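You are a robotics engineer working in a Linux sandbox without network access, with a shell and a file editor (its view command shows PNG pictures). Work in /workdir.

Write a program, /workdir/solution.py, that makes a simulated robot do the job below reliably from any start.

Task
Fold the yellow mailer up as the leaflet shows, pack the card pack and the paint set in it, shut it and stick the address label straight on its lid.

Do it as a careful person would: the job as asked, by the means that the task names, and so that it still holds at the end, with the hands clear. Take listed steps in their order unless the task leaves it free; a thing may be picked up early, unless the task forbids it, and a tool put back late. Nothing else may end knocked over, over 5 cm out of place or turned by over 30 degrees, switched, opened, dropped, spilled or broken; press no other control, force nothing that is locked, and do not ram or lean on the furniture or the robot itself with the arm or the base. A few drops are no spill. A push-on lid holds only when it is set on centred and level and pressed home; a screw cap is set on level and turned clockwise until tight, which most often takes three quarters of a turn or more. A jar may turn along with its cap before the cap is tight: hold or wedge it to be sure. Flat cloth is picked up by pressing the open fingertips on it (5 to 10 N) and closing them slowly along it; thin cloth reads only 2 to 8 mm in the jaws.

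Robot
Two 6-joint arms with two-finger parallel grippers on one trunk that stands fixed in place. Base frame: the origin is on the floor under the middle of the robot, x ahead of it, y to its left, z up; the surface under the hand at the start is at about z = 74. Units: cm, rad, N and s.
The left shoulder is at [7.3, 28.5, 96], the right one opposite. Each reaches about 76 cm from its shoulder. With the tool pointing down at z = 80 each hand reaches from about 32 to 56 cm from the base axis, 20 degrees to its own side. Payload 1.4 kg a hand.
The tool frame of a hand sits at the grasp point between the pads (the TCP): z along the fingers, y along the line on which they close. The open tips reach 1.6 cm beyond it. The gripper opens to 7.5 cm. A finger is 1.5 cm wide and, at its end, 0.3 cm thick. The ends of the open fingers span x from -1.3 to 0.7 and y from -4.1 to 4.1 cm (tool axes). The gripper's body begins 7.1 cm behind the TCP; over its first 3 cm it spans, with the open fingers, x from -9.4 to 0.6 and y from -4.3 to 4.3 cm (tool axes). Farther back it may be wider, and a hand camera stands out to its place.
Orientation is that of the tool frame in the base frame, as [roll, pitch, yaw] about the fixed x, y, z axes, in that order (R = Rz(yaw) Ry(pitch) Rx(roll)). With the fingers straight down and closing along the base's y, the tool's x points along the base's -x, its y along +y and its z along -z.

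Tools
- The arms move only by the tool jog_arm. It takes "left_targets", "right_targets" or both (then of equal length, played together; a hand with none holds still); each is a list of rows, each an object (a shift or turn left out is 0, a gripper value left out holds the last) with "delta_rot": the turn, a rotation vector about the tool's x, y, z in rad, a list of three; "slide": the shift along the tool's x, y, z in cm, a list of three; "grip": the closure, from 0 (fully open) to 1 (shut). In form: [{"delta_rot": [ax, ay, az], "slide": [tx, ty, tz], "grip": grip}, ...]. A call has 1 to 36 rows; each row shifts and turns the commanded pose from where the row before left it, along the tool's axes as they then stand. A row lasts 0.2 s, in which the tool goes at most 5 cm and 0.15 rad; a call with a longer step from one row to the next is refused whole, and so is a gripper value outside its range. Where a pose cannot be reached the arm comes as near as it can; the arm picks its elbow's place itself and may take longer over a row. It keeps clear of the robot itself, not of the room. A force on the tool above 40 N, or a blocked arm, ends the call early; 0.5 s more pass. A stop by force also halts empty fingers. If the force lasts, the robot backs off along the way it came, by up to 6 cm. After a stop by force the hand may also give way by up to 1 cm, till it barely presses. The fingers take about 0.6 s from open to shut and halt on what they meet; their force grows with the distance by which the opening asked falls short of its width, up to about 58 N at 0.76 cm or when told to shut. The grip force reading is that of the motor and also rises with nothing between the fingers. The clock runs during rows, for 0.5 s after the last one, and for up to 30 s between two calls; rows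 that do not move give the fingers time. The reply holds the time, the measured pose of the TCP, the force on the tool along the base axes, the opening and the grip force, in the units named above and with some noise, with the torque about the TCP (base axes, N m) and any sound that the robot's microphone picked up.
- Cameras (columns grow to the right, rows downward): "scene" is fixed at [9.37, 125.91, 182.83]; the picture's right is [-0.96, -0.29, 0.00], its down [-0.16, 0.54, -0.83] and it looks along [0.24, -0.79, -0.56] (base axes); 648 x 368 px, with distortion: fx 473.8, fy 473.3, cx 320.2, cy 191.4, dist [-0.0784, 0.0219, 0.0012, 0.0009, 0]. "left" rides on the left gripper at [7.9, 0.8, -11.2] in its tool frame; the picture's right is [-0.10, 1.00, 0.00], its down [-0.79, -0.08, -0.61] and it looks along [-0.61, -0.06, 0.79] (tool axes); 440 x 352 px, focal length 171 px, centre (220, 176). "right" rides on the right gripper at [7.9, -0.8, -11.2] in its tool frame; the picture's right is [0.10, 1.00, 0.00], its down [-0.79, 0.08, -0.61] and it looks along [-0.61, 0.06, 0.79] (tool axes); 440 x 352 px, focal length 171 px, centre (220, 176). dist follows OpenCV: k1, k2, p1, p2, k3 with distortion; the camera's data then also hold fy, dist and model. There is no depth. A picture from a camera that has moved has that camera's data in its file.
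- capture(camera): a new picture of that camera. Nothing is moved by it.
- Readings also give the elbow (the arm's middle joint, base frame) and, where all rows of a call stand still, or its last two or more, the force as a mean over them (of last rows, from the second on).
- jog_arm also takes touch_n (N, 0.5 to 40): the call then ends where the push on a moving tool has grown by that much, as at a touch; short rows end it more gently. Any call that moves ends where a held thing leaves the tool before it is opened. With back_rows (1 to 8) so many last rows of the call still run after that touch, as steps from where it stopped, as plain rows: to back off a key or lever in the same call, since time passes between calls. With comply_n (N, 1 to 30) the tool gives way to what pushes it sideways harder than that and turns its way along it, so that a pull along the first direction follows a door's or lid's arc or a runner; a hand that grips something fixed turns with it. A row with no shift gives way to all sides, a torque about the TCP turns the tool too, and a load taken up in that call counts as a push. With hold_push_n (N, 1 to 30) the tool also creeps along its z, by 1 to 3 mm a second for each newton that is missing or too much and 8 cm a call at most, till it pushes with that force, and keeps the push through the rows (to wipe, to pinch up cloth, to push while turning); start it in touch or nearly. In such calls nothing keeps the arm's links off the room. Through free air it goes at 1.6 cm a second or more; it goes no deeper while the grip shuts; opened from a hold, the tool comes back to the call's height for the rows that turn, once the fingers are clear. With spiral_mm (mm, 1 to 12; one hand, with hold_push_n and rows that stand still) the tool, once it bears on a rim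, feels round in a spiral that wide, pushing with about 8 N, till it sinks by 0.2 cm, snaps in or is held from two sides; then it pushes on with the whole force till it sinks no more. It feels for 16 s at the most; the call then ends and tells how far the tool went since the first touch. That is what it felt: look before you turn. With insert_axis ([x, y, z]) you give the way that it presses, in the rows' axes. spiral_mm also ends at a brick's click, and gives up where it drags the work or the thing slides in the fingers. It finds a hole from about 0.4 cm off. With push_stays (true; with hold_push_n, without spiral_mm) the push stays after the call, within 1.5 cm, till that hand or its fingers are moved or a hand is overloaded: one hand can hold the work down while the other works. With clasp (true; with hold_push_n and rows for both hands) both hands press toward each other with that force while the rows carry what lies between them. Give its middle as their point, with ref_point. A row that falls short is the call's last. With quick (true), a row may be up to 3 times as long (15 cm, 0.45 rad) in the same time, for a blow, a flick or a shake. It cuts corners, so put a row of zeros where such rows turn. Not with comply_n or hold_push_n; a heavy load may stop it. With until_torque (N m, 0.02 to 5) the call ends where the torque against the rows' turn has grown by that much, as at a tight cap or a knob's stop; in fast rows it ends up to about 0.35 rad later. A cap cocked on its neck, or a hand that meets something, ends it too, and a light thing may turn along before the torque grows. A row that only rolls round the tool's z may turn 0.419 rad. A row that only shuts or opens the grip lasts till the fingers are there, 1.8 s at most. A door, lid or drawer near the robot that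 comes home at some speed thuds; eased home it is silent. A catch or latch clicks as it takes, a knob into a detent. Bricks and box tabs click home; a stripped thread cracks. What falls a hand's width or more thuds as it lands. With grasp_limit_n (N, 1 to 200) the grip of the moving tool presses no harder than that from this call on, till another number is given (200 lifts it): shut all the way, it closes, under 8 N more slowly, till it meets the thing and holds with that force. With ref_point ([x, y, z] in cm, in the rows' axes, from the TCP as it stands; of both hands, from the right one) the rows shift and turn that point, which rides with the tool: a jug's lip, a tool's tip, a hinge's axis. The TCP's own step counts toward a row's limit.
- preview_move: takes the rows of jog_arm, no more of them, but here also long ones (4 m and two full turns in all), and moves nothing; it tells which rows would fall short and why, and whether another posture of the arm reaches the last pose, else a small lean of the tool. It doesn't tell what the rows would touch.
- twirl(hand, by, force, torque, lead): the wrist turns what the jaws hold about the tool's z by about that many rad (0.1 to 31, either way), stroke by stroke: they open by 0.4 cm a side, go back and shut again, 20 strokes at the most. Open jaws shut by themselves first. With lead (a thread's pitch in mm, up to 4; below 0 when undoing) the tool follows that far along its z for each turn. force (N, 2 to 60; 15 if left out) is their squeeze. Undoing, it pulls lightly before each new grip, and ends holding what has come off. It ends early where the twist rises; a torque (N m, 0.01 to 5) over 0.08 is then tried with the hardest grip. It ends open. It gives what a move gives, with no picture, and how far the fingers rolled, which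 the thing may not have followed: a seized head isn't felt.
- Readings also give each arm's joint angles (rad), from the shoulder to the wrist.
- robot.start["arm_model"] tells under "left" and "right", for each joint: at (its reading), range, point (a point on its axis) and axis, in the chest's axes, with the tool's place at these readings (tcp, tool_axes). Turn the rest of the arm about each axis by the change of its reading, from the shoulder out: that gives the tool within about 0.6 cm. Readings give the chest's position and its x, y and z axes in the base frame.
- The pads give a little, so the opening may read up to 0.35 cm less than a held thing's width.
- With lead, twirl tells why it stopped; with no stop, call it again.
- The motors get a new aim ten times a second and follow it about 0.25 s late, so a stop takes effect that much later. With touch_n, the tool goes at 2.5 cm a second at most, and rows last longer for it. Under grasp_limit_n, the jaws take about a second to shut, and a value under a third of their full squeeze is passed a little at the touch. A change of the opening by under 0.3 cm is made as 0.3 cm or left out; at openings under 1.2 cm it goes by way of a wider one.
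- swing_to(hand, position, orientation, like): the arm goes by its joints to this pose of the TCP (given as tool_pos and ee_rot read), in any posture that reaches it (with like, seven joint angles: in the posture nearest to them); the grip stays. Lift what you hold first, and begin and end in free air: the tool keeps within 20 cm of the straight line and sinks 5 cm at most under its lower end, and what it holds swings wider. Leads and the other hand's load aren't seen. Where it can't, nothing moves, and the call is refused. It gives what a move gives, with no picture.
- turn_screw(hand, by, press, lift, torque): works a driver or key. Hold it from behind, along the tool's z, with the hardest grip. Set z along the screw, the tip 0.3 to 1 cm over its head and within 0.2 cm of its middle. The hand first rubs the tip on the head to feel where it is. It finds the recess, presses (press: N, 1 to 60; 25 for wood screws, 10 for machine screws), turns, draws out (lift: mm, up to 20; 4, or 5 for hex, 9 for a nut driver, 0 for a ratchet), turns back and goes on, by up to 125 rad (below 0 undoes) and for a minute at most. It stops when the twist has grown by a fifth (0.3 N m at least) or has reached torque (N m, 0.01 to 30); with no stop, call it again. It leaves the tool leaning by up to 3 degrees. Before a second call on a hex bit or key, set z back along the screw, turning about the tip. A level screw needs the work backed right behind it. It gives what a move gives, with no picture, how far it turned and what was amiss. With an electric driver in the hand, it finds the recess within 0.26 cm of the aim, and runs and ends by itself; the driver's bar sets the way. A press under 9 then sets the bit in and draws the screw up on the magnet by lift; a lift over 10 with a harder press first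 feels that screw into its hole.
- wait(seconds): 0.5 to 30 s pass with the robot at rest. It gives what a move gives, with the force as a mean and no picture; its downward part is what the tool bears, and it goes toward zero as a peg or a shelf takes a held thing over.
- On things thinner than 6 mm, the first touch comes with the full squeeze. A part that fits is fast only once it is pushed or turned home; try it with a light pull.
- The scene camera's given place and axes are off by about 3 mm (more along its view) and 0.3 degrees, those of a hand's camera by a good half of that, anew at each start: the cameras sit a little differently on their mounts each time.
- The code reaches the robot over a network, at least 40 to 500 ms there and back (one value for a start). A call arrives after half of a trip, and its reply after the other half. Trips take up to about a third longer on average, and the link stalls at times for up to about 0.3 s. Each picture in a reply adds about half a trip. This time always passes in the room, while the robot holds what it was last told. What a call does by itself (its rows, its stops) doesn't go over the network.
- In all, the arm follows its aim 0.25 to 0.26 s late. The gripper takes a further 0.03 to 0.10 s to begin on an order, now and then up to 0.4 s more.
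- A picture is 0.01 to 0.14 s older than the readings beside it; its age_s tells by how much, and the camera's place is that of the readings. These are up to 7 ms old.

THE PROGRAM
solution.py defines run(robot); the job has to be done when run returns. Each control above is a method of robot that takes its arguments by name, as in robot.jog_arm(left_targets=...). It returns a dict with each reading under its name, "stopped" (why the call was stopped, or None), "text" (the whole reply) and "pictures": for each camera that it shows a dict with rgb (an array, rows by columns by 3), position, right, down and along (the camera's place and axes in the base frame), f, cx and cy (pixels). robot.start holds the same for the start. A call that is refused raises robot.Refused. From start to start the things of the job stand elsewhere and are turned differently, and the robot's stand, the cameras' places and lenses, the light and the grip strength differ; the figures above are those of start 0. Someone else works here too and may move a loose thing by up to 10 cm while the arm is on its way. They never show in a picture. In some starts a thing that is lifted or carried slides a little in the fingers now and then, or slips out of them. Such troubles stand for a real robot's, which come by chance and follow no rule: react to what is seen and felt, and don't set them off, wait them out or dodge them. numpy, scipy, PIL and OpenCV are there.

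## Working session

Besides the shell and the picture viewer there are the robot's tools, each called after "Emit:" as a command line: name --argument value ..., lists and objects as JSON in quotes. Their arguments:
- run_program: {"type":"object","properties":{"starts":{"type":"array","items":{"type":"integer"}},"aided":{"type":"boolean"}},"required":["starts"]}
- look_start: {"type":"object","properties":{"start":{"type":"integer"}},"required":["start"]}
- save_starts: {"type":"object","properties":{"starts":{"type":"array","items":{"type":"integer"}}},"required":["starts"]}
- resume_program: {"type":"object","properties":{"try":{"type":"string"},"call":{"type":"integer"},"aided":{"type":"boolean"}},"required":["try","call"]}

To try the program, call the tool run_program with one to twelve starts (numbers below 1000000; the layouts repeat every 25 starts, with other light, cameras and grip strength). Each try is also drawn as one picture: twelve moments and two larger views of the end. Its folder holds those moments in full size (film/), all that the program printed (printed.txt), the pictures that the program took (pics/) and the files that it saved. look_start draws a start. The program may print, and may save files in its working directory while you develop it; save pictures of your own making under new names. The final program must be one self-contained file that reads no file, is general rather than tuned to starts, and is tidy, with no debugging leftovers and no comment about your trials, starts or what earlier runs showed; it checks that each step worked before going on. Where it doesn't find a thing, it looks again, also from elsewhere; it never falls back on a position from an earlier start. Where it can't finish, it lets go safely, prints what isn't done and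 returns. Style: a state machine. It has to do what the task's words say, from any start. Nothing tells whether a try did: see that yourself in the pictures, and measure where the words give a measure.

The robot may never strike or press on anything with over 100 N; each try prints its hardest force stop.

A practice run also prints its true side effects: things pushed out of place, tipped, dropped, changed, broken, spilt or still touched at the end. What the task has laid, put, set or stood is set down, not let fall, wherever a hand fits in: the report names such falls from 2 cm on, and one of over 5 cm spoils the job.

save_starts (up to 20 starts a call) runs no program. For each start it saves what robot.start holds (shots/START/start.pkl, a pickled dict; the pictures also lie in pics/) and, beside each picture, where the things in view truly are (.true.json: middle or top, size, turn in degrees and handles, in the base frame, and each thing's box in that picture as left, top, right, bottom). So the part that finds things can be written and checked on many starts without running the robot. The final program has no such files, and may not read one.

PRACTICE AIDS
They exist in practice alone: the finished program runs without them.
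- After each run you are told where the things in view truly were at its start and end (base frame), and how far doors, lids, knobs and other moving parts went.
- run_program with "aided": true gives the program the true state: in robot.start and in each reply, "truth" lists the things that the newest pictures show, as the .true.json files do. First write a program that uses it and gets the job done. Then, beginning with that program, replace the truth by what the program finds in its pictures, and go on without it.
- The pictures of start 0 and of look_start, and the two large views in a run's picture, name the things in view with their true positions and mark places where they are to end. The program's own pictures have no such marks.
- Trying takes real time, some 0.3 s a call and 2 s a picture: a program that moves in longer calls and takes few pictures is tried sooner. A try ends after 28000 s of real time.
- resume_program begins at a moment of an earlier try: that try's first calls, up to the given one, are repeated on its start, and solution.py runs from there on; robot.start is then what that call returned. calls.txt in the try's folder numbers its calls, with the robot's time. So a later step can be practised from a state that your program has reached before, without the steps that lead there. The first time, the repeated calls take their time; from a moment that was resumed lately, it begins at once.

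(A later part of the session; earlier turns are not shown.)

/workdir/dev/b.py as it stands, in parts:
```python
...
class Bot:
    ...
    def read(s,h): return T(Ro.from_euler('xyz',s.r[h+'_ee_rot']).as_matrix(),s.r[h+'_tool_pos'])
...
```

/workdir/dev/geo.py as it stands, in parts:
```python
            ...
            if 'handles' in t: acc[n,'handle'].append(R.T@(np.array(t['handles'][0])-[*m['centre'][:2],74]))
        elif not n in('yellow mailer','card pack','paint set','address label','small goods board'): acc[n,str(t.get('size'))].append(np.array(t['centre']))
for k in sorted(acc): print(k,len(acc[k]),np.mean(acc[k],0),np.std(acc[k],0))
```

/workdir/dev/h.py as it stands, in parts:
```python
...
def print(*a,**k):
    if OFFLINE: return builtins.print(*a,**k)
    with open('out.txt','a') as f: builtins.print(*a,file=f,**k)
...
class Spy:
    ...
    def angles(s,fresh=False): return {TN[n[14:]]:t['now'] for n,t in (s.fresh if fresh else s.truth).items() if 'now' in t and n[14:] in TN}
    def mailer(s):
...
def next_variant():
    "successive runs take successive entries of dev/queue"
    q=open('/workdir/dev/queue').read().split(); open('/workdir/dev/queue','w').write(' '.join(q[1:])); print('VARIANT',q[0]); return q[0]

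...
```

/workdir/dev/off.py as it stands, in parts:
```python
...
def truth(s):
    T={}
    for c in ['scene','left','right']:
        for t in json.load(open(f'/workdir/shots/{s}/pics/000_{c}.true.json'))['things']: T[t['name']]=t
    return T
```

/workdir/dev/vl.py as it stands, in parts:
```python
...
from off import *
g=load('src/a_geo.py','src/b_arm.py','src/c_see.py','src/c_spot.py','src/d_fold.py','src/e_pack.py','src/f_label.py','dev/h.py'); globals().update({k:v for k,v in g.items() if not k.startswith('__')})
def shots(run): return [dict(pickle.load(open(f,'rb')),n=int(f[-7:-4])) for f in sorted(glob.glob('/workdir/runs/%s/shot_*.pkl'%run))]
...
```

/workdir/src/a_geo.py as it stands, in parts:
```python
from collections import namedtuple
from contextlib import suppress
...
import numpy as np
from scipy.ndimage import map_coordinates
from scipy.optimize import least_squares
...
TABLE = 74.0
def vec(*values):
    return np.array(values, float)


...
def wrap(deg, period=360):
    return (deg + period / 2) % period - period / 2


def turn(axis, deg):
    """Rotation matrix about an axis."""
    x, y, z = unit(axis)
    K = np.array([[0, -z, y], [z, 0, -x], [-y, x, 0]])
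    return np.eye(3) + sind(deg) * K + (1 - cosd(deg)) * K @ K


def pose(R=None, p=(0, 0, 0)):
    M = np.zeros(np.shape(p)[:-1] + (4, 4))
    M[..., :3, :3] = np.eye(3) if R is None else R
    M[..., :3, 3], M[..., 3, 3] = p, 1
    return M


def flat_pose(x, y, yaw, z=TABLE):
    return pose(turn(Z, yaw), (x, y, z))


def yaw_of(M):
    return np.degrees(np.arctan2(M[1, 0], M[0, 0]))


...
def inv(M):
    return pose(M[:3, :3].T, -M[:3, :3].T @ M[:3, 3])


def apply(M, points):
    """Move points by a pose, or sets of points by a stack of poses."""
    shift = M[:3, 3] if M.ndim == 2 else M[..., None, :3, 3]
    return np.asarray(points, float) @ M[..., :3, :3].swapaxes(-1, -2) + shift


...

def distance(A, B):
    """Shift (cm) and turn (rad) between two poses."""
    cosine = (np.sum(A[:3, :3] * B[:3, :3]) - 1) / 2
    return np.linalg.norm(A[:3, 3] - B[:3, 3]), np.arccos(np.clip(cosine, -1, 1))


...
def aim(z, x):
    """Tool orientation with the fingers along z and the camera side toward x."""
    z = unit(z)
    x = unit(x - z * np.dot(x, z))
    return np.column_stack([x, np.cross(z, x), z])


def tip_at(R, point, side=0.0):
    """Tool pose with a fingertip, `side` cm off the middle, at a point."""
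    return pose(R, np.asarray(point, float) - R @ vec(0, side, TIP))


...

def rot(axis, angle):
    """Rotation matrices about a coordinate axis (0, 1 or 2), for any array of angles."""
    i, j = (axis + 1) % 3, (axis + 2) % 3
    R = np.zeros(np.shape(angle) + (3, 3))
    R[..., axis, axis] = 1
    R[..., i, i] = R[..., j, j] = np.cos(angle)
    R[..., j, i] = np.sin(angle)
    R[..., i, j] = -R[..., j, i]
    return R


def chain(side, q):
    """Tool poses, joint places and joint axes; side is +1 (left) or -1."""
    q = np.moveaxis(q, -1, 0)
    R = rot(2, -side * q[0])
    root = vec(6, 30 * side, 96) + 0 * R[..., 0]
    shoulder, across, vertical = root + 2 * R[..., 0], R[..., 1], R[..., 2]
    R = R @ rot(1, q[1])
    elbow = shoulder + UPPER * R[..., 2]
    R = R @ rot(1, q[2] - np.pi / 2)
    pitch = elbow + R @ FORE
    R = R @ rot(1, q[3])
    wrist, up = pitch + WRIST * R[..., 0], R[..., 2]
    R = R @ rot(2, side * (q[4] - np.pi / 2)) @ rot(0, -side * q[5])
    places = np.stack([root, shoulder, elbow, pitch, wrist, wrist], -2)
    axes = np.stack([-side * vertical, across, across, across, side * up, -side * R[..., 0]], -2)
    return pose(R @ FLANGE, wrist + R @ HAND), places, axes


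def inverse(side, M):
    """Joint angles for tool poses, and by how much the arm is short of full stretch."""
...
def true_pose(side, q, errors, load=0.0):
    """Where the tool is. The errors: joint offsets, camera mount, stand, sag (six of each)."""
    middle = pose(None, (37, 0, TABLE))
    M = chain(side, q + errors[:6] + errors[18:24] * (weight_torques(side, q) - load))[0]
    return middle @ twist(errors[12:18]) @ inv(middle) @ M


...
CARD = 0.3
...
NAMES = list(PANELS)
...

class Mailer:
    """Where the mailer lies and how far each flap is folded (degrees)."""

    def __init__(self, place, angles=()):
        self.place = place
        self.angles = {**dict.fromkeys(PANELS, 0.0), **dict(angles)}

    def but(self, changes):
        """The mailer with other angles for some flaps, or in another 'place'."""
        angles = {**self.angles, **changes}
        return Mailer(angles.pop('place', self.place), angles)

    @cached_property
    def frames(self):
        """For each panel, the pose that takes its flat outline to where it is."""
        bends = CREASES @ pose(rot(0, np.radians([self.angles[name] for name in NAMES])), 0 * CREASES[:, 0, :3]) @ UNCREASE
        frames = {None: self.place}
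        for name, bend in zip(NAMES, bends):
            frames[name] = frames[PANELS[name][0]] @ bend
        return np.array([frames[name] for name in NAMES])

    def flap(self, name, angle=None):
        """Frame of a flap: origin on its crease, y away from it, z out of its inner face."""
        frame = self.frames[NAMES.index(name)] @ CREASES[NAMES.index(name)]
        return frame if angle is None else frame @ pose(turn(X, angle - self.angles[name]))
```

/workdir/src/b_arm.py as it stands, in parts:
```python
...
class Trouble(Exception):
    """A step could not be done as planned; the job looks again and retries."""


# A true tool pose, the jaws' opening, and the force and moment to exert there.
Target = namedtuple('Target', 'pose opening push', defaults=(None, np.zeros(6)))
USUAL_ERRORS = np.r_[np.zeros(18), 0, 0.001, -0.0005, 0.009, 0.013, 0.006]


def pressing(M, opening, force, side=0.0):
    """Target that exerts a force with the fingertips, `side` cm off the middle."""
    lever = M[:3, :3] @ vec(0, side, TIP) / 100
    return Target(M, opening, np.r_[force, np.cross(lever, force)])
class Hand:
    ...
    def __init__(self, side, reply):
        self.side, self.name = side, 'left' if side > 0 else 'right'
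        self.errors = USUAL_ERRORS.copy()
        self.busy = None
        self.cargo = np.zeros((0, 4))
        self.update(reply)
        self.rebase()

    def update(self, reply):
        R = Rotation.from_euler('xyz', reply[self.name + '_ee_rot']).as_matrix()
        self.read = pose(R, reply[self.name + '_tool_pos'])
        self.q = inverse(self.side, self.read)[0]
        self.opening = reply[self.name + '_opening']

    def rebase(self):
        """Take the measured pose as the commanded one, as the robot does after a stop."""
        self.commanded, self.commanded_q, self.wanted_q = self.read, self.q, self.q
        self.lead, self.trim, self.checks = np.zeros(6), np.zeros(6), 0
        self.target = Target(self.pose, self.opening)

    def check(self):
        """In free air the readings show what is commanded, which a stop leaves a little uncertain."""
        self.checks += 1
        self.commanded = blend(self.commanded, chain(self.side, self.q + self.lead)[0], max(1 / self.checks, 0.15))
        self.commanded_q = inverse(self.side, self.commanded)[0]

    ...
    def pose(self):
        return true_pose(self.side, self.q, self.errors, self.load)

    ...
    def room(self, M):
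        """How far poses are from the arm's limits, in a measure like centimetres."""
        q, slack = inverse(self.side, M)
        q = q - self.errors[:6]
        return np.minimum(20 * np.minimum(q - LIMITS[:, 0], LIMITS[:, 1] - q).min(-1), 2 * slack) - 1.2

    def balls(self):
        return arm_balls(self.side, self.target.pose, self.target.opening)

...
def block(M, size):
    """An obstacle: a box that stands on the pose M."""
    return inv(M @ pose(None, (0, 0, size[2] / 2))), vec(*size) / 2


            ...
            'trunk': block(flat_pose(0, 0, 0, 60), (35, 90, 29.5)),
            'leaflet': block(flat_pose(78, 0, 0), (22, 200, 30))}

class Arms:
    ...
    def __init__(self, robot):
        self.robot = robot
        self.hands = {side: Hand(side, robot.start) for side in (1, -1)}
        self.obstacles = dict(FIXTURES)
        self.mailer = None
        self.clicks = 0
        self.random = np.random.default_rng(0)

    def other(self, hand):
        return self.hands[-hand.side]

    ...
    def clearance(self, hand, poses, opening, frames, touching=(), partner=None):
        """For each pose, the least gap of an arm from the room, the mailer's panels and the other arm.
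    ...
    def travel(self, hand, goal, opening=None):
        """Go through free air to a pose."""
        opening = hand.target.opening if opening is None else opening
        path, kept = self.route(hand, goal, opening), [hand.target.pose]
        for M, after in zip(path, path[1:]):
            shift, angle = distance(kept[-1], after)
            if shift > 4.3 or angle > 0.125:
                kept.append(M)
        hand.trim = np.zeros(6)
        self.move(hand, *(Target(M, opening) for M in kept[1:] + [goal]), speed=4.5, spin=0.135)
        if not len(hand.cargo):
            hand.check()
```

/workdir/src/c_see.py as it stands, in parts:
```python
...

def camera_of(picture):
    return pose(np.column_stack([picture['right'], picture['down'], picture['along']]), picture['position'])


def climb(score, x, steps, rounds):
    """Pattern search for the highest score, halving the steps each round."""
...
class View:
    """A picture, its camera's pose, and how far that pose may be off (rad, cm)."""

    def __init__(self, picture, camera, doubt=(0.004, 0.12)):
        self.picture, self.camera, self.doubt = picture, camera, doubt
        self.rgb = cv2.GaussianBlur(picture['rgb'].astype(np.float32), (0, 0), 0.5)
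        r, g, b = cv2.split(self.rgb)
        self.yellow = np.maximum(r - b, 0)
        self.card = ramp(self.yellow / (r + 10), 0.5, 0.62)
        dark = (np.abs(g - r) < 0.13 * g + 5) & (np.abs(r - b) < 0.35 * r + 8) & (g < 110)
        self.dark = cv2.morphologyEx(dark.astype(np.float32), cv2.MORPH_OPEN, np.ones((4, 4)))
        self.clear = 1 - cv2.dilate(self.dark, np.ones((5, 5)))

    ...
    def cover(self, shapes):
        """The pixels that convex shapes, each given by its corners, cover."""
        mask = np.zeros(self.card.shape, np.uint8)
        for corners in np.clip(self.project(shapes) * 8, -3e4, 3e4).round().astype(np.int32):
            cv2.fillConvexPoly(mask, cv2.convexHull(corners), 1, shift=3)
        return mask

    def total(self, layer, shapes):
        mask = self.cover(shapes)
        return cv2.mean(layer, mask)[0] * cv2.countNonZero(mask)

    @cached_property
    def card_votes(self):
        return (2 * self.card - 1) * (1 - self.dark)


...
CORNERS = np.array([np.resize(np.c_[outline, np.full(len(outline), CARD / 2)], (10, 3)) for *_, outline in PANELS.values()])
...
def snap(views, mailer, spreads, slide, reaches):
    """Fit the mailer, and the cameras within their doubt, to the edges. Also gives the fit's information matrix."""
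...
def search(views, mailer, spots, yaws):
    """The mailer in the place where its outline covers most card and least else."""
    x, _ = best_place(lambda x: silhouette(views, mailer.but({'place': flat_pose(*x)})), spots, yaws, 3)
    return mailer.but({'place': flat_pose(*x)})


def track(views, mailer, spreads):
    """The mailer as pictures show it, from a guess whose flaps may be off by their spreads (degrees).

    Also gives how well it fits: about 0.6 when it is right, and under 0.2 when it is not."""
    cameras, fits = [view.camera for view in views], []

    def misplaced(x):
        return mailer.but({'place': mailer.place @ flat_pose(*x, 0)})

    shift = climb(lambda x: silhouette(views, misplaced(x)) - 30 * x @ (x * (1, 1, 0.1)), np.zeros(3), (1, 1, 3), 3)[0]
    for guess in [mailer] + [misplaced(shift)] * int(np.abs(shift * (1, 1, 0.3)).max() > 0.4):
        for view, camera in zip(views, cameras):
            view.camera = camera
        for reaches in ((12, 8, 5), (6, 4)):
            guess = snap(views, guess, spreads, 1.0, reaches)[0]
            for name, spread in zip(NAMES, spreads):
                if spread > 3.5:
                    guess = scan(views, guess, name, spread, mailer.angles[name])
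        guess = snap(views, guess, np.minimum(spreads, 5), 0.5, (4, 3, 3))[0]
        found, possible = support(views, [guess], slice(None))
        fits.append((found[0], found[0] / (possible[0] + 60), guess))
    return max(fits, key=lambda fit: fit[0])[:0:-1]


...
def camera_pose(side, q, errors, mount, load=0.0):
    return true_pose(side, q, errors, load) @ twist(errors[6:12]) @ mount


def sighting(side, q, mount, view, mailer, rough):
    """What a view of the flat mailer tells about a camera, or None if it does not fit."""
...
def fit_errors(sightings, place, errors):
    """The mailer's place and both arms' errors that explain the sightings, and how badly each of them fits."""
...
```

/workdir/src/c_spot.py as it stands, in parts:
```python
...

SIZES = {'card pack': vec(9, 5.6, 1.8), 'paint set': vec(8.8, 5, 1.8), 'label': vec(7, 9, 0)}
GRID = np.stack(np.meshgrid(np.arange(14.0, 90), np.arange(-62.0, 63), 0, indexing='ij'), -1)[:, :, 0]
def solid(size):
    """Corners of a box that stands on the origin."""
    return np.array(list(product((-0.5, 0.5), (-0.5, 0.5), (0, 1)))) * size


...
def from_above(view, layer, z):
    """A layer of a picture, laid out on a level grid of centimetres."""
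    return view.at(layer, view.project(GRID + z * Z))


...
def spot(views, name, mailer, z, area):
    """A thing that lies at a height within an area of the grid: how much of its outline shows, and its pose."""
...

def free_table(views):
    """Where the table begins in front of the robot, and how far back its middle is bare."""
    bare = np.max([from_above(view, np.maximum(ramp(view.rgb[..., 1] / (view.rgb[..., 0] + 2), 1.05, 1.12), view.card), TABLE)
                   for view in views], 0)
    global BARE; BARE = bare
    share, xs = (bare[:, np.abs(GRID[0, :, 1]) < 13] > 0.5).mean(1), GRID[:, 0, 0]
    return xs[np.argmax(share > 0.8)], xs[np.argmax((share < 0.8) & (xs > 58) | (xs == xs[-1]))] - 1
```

```bash
cd /workdir; python3 - <<'E'
import re
def sub(f,*pairs):
    s=open(f).read()
    for a,b in pairs:
        assert s.count(a)==1,(f,a,s.count(a)); s=s.replace(a,b)
    open(f,'w').write(s)
sub('src/a_geo.py',("from collections import namedtuple","from collections import Counter, namedtuple"),("import map_coordinates","import grey_erosion, map_coordinates"),
("def distance(A, B):",'''def camera_of(picture):
    return pose(np.column_stack([picture['right'], picture['down'], picture['along']]), picture['position'])


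def distance(A, B):'''),
("    return pose(turn(Z, yaw), (x, y, z))","    return pose(rot(2, np.radians(yaw)), np.stack([x, y, z + 0 * x], -1))"),
("class Mailer:",'''def kind(name):
    return name if isinstance(name, str) else name[0]


class Mailer:'''))
s=open('src/a_geo.py').read(); a=s.index("def rot(axis"); b=s.index("def chain("); r=s[a:b]; s=s[:a]+s[b:]; s=s.replace("def pose(R=None",r+"def pose(R=None"); open('src/a_geo.py','w').write(s)
sub('src/c_see.py',('''def camera_of(picture):
    return pose(np.column_stack([picture['right'], picture['down'], picture['along']]), picture['position'])


''',''),("doubt=(0.004, 0.12)","doubt=(0.003, 0.08)"),
("    @cached_property\n    def card_votes",'''    def ignore(self, shapes):
        """Take no notice of the pixels that some shapes cover."""
        hidden = self.cover(shapes)
        self.dark, self.clear = np.maximum(self.dark, hidden), self.clear * (1 - hidden)

    @cached_property
    def card_votes'''),
('''    Also gives how well it fits: about 0.6 when it is right, and under 0.2 when it is not."""''','''    Also gives how well it fits (over 0.3 when it is right) and which flaps the pictures tell of."""'''),
('''        guess = snap(views, guess, np.minimum(spreads, 5), 0.5, (4, 3, 3))[0]
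''','''        guess, information = snap(views, guess, np.minimum(spreads, 5), 0.5, (4, 3, 3))
        told = np.degrees(np.sqrt(np.diag(np.linalg.inv(information))))[3:3 + len(NAMES)] < 0.6 * np.minimum(spreads, 5)
'''),
("fits.append((found[0], found[0] / (possible[0] + 60), guess))\n    return max(fits, key=lambda fit: fit[0])[:0:-1]","fits.append(Tracked(guess, found[0] / (possible[0] + 60), told))\n    return max(fits, key=lambda tracked: tracked.fit)"),
("def track(views","Tracked = namedtuple('Tracked', 'mailer fit told')\n\n\ndef track(views"))
s=open('src/c_spot.py').read(); s=s[:s.index("def free_table")]+'''def free_table(views):
    """Where the table's mat begins in front of the robot, and how far back its middle is bare."""
    mat = np.max([from_above(view, view.rgb[..., 1] / (view.rgb[..., 0] + 2) * view.clear, TABLE) for view in views], 0) > 1.09
    bare = mat | (np.max([from_above(view, view.card, TABLE) for view in views], 0) > 0.5)
    xs, ys = GRID[:, 0, 0], np.abs(GRID[0, :, 1])
    blocked = (bare[:, ys < 13].mean(1) < 0.8) & (xs > 58) | (xs == xs[-1])
    return xs[np.argmax(mat[:, ys < 32].mean(1) > 0.25)], xs[np.argmax(blocked)] - 1
'''
open('src/c_spot.py','w').write(s)
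sub('src/b_arm.py',('''and retries."""
''','''and retries."""


class NoRoom(Trouble):
    """The arms cannot do a step with the mailer where it is."""


def expect(condition, complaint):
    if not condition:
        raise Trouble(complaint)
'''),
("        self.update(reply)\n        self.rebase()\n\n    def update","        self.update(reply)\n        self.rebase()\n        self.mount = inv(self.read) @ camera_of(reply['pictures'][self.name])\n\n    def update"),
("'leaflet': block(flat_pose(78, 0, 0), (22, 200, 30))}","'leaflet': block(flat_pose(78, 0, 0), (22, 200, 30)),\n            'unseen': block(flat_pose(45, 0, 0), (60, 240, 9))}"),
("        self.mailer = None\n","        self.mailer = Mailer(np.eye(4))\n"),
("        if not len(hand.cargo):\n            hand.check()",'''        if not len(hand.cargo):
            hand.check()

    def park(self, hand):
        """Out of the way, with the camera on the work."""
        goal = pose(aim(vec(0.15, -0.25 * hand.side, -1), vec(-1, 0.8 * hand.side, 0)), (31, 30 * hand.side, 95))
        if distance(hand.target.pose, goal)[0] > 1:
            self.travel(hand, goal, 0)'''))
E
cat > src/c_watch.py <<'E'


# ---------------------------------------------------------------- keeping the map

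Shot = namedtuple('Shot', 'hand q picture')
GOODS = ('card pack', 'paint set')
BOARD, FEEDER, LID_TOP = vec(13, 21, 1.1), vec(12, 14.4, 7.5), 6.3
WORK_AREA = (GRID[..., 0] > 18) & (GRID[..., 0] < 68)


class Looker(Arms):
    """Calibrates the arms and keeps track of the mailer, the goods and the label."""

    def __init__(self, robot):
        super().__init__(robot)
        self.things = {}          # poses of the goods and the label while they lie about
        self.aboard = {}          # their poses in the mailer's frame once they are in it or on it
        self.carried = {}         # for a hand: what it carries, the tool's pose in that thing's frame, and where from
        self.locked = set()       # flaps that the tabs hold
        self.seen = self.mailer
        self.unsure = np.zeros(len(NAMES))
        self.views, self.board, self.table_edge = [], None, 0

    def shoot(self, hand):
        picture = self.robot.capture(camera=hand.name)['pictures'][hand.name]
        return Shot(hand, inverse(hand.side, camera_of(picture) @ inv(hand.mount))[0], picture)

    @staticmethod
    def view(shot):
        hand = shot.hand
        load = hand.load if hand.target.push.any() else 0
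        return View(shot.picture, camera_pose(hand.side, shot.q, hand.errors, hand.mount, load))

    def scene_view(self):
        picture = self.robot.capture(camera='scene')['pictures']['scene']
        return View(picture, camera_of(picture), (0.01, 1.0))

    def viewpoints(self, hand, points, height, xs, ys):
        """Free tool poses over a stretch of the table, and the share of some points that the camera sees from each."""
        draw = self.random.uniform
        poses = np.array([tip_at(aim(vec(draw(-0.1, 1), draw(-0.9, 0.4) * hand.side, -1), turn(Z, draw(-100, 100)) @ -X),
                                 (draw(*xs), draw(*sorted(ys)), TABLE + height + draw(0, 4))) for _ in range(500)])
        poses = poses[hand.room(poses) > 2]
        expect(len(poses), 'nowhere to look from')
        poses = poses[self.clearance(hand, poses, 0, self.mailer.frames, partner=self.other(hand).balls()) > 3.5]
        expect(len(poses), 'nowhere to look from')
        right, down, ahead = np.moveaxis(apply(np.linalg.inv(poses @ hand.mount), points), -1, 0)
        framed = (np.abs(right) < 1.15 * ahead) & (np.abs(down) < 0.9 * ahead)
        return poses, np.mean(framed & ((down < 0) | (np.abs(right) > 0.7 * ahead)), 1)

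    # -- calibrating on the flat mailer

    def tour(self, hand, count, height, shots):
        """Add pictures of the mailer from postures unlike those of the pictures so far."""
        corners = apply(self.mailer.frames, CORNERS).reshape(-1, 3)
        poses, shares = self.viewpoints(hand, corners, height, (30, 52), (-6 * hand.side, 20 * hand.side))
        poses, weights = poses[shares >= min(0.5, np.median(shares))], vec(1.5, 1.5, 1.5, 1, 1, 0.7)
        for _ in range(count):
            used = [shot.q * weights for shot in shots if shot.hand is hand]
            self.travel(hand, poses[cdist(inverse(hand.side, poses)[0] * weights, used).min(1).argmax()], 0)
            shots.append(self.shoot(hand))
        self.park(hand)

    def fit_arms(self, shots, passes):
        """Calibrate both arms. Gives the share of the pictures that agree with the result."""
        for rough in passes:
            sightings = [sighting(shot.hand.side, shot.q, shot.hand.mount, self.view(shot), self.mailer, rough) for shot in shots]
            sightings = [s for s in sightings if s]
            expect(len(sightings) > 0.6 * len(shots), 'the mailer does not lie where it did')
            place, errors, misfits = fit_errors(sightings, self.mailer.place, {side: hand.errors for side, hand in self.hands.items()})
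            self.mailer = self.seen = Mailer(place)
            for side, hand in self.hands.items():
                hand.errors = errors[side]
                hand.target = hand.target._replace(pose=true_pose(side, hand.wanted_q, hand.errors))
        self.views = [self.view(shot) for shot in shots]
        return np.sum(misfits < 3) / len(shots)

    # -- the mailer

    def spreads(self):
        """How far each flap may be from where it is expected."""
        usual = [0.1 if kind(name) in ('base', 'rim') else 1 if name in self.locked or frame[2, 2] > 0.997 else 6
                 for name, frame in zip(NAMES, self.mailer.frames)]
        change = np.array([abs(self.mailer.angles[name] - self.seen.angles[name]) for name in NAMES])
        free = [name not in self.locked and kind(name) not in ('base', 'rim') for name in NAMES]
        return np.maximum(usual, free * np.minimum(self.unsure + (change > 5) * (5 + change / 3), 35))

    def look(self):
        """Update the mailer from both hands' cameras."""
        self.views = [self.view(self.shoot(hand)) for hand in self.hands.values()]
        poses = [*self.things.items(), *((name, self.mailer.place @ M) for name, M in self.aboard.items()),
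                 *((name, hand.pose @ inv(grip)) for hand, (name, grip, _) in self.carried.items())]
        shapes = [apply(M, solid(SIZES[name] + vec(0.8, 0.8, 0.3))) for name, M in poses if name in self.aboard or name != 'label']
        for view in self.views:
            view.ignore(np.reshape(shapes, (-1, 8, 3)))
        spreads = self.spreads()
        best = track(self.views, self.mailer, spreads)
        if best.fit < 0.25:
            spots = self.mailer.place[:2, 3] + list(product((-7, 0, 7), repeat=2))
            moved = search(self.views, self.mailer, spots, yaw_of(self.mailer.place) + vec(-30, -15, 0, 15, 30))
            again = track(self.views, moved, spreads)
            best = again if again.fit > best.fit + 0.05 else best
        expect(best.fit > 0.1, 'the mailer does not look as it should')
        self.mailer = self.seen = best.mailer
        self.unsure = np.where(best.told | (spreads <= 6), 0, 0.8 * spreads)

    # -- the goods and the label

    def level(self, name, point):
        """Height of what a thing would lie on at a point."""
        if np.all(np.abs(apply(inv(self.mailer.place), point)[:2]) < (9.3, 5.9)):
            return TABLE + (LID_TOP if name == 'label' else CARD)
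        if name == 'label':
            return TABLE + FEEDER[2]
        return TABLE + BOARD[2] * (self.board is None or np.all(np.abs(apply(inv(self.board), point)[:2]) < BOARD[:2] / 2))

    def notice(self, name, expected=None):
        """A thing's pose in the last pictures, and whether that is certain. Half a view confirms an expected pose."""
        z = self.level(name, vec(0, 0, 0)) if expected is None else expected[2, 3]
        for _ in range(2):
            share, M = spot(self.views, name, self.mailer, z, WORK_AREA)
            if M is None or abs(self.level(name, M[:3, 3]) - z) < 0.1:
                break
            z = self.level(name, M[:3, 3])
        if share < 0.25:
            return None, False
        if abs(wrap(yaw_of(M) - (-90 if expected is None else yaw_of(expected)))) > 90:
            M = M @ pose(turn(Z, 180))
        return M, share > 0.62 or share > 0.4 and expected is not None and np.all(np.less(distance(M, expected), (1.5, 0.15)))

    def seek(self, name, expected=None):
        """Find a thing, from other viewpoints if need be."""
        for attempt in range(7):
            M, certain = self.notice(name, expected)
            if certain:
                return M
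            guess = M if M is not None and attempt % 3 < 2 else expected if attempt == 0 else None
            if guess is None:
                guess = flat_pose(self.random.uniform(28, 52), self.random.uniform(-45, 45), 0)
            x, y = guess[:2, 3]
            hand = self.hands[1 if y > 0 else -1]
            self.park(self.other(hand))
            poses, shares = self.viewpoints(hand, apply(guess, solid(vec(14, 14, 0))), 13, (min(x, 48) - 6, x + 12), (y - 12, y + 12))
            self.travel(hand, poses[np.argmax(shares + 0.3 * -poses[:, 2, 2])], 0)
            self.views = self.views[-1:] + [self.view(self.shoot(hand))]
        raise Trouble('the %s is not to be seen' % name)

    def note(self, name, M):
        """Put a thing on the map."""
        self.things[name] = M
        if name == 'label':
            self.obstacles['feeder'] = block(M @ pose(None, (0, 2.6, -FEEDER[2])), FEEDER)
        else:
            self.obstacles[name] = block(M, SIZES[name])

    def survey(self):
        """Map the table's free stretch, the feeder, the goods and the board that they lie on."""
        views, self.board = self.views, None
        for name in SIZES:
            self.views = views
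            self.note(name, self.seek(name, self.things.get(name)))
        first, second = (self.things[name][:3, 3] for name in GOODS)
        x, y, _ = second - first
        self.board = flat_pose(*(first + second)[:2] / 2, np.degrees(np.arctan2(-x, y)))
        self.table_edge, far = free_table(views)
        self.obstacles.update(board=block(self.board, BOARD), leaflet=block(flat_pose(far + 11, 0, 0), (22, 200, 30)))
        self.obstacles.pop('unseen', None)
E
python3 - <<'E'
import sys; sys.path.insert(0,'/workdir/dev')
from off import *
import numpy as np
for st in range(0,25,3):
    T=truth(st); a,b=T['card pack'],T['paint set']; d=np.subtract(b['centre'],a['centre']); print(st,round(np.hypot(*d[:2]),1),round(np.degrees(np.arctan2(-d[0],d[1]))-a['yaw'],1)%180, T.get('small goods board',{}).get('yaw'),a['yaw'],T.get('small goods board',{}).get('size'))
E
```

```text
0 10.0 175.6 -81.0 -77.0 [13.0, 21.0, 1.1]
3 9.9 175.6 -175.0 -171.0 [13.0, 21.0, 1.1]
6 10.1 175.8 None 108.0 None
9 10.0 175.6 -100.0 -96.0 [13.0, 21.0, 1.1]
12 10.0 175.1 -88.0 -84.0 [13.0, 21.0, 1.1]
15 10.0 176.0 -135.0 -131.0 [13.0, 21.0, 1.1]
18 9.9 176.0 4.0 8.0 [13.0, 21.0, 1.1]
21 10.0 175.7 None -84.0 None
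24 10.1 176.3 6.0 10.0 [13.0, 21.0, 1.1]
```

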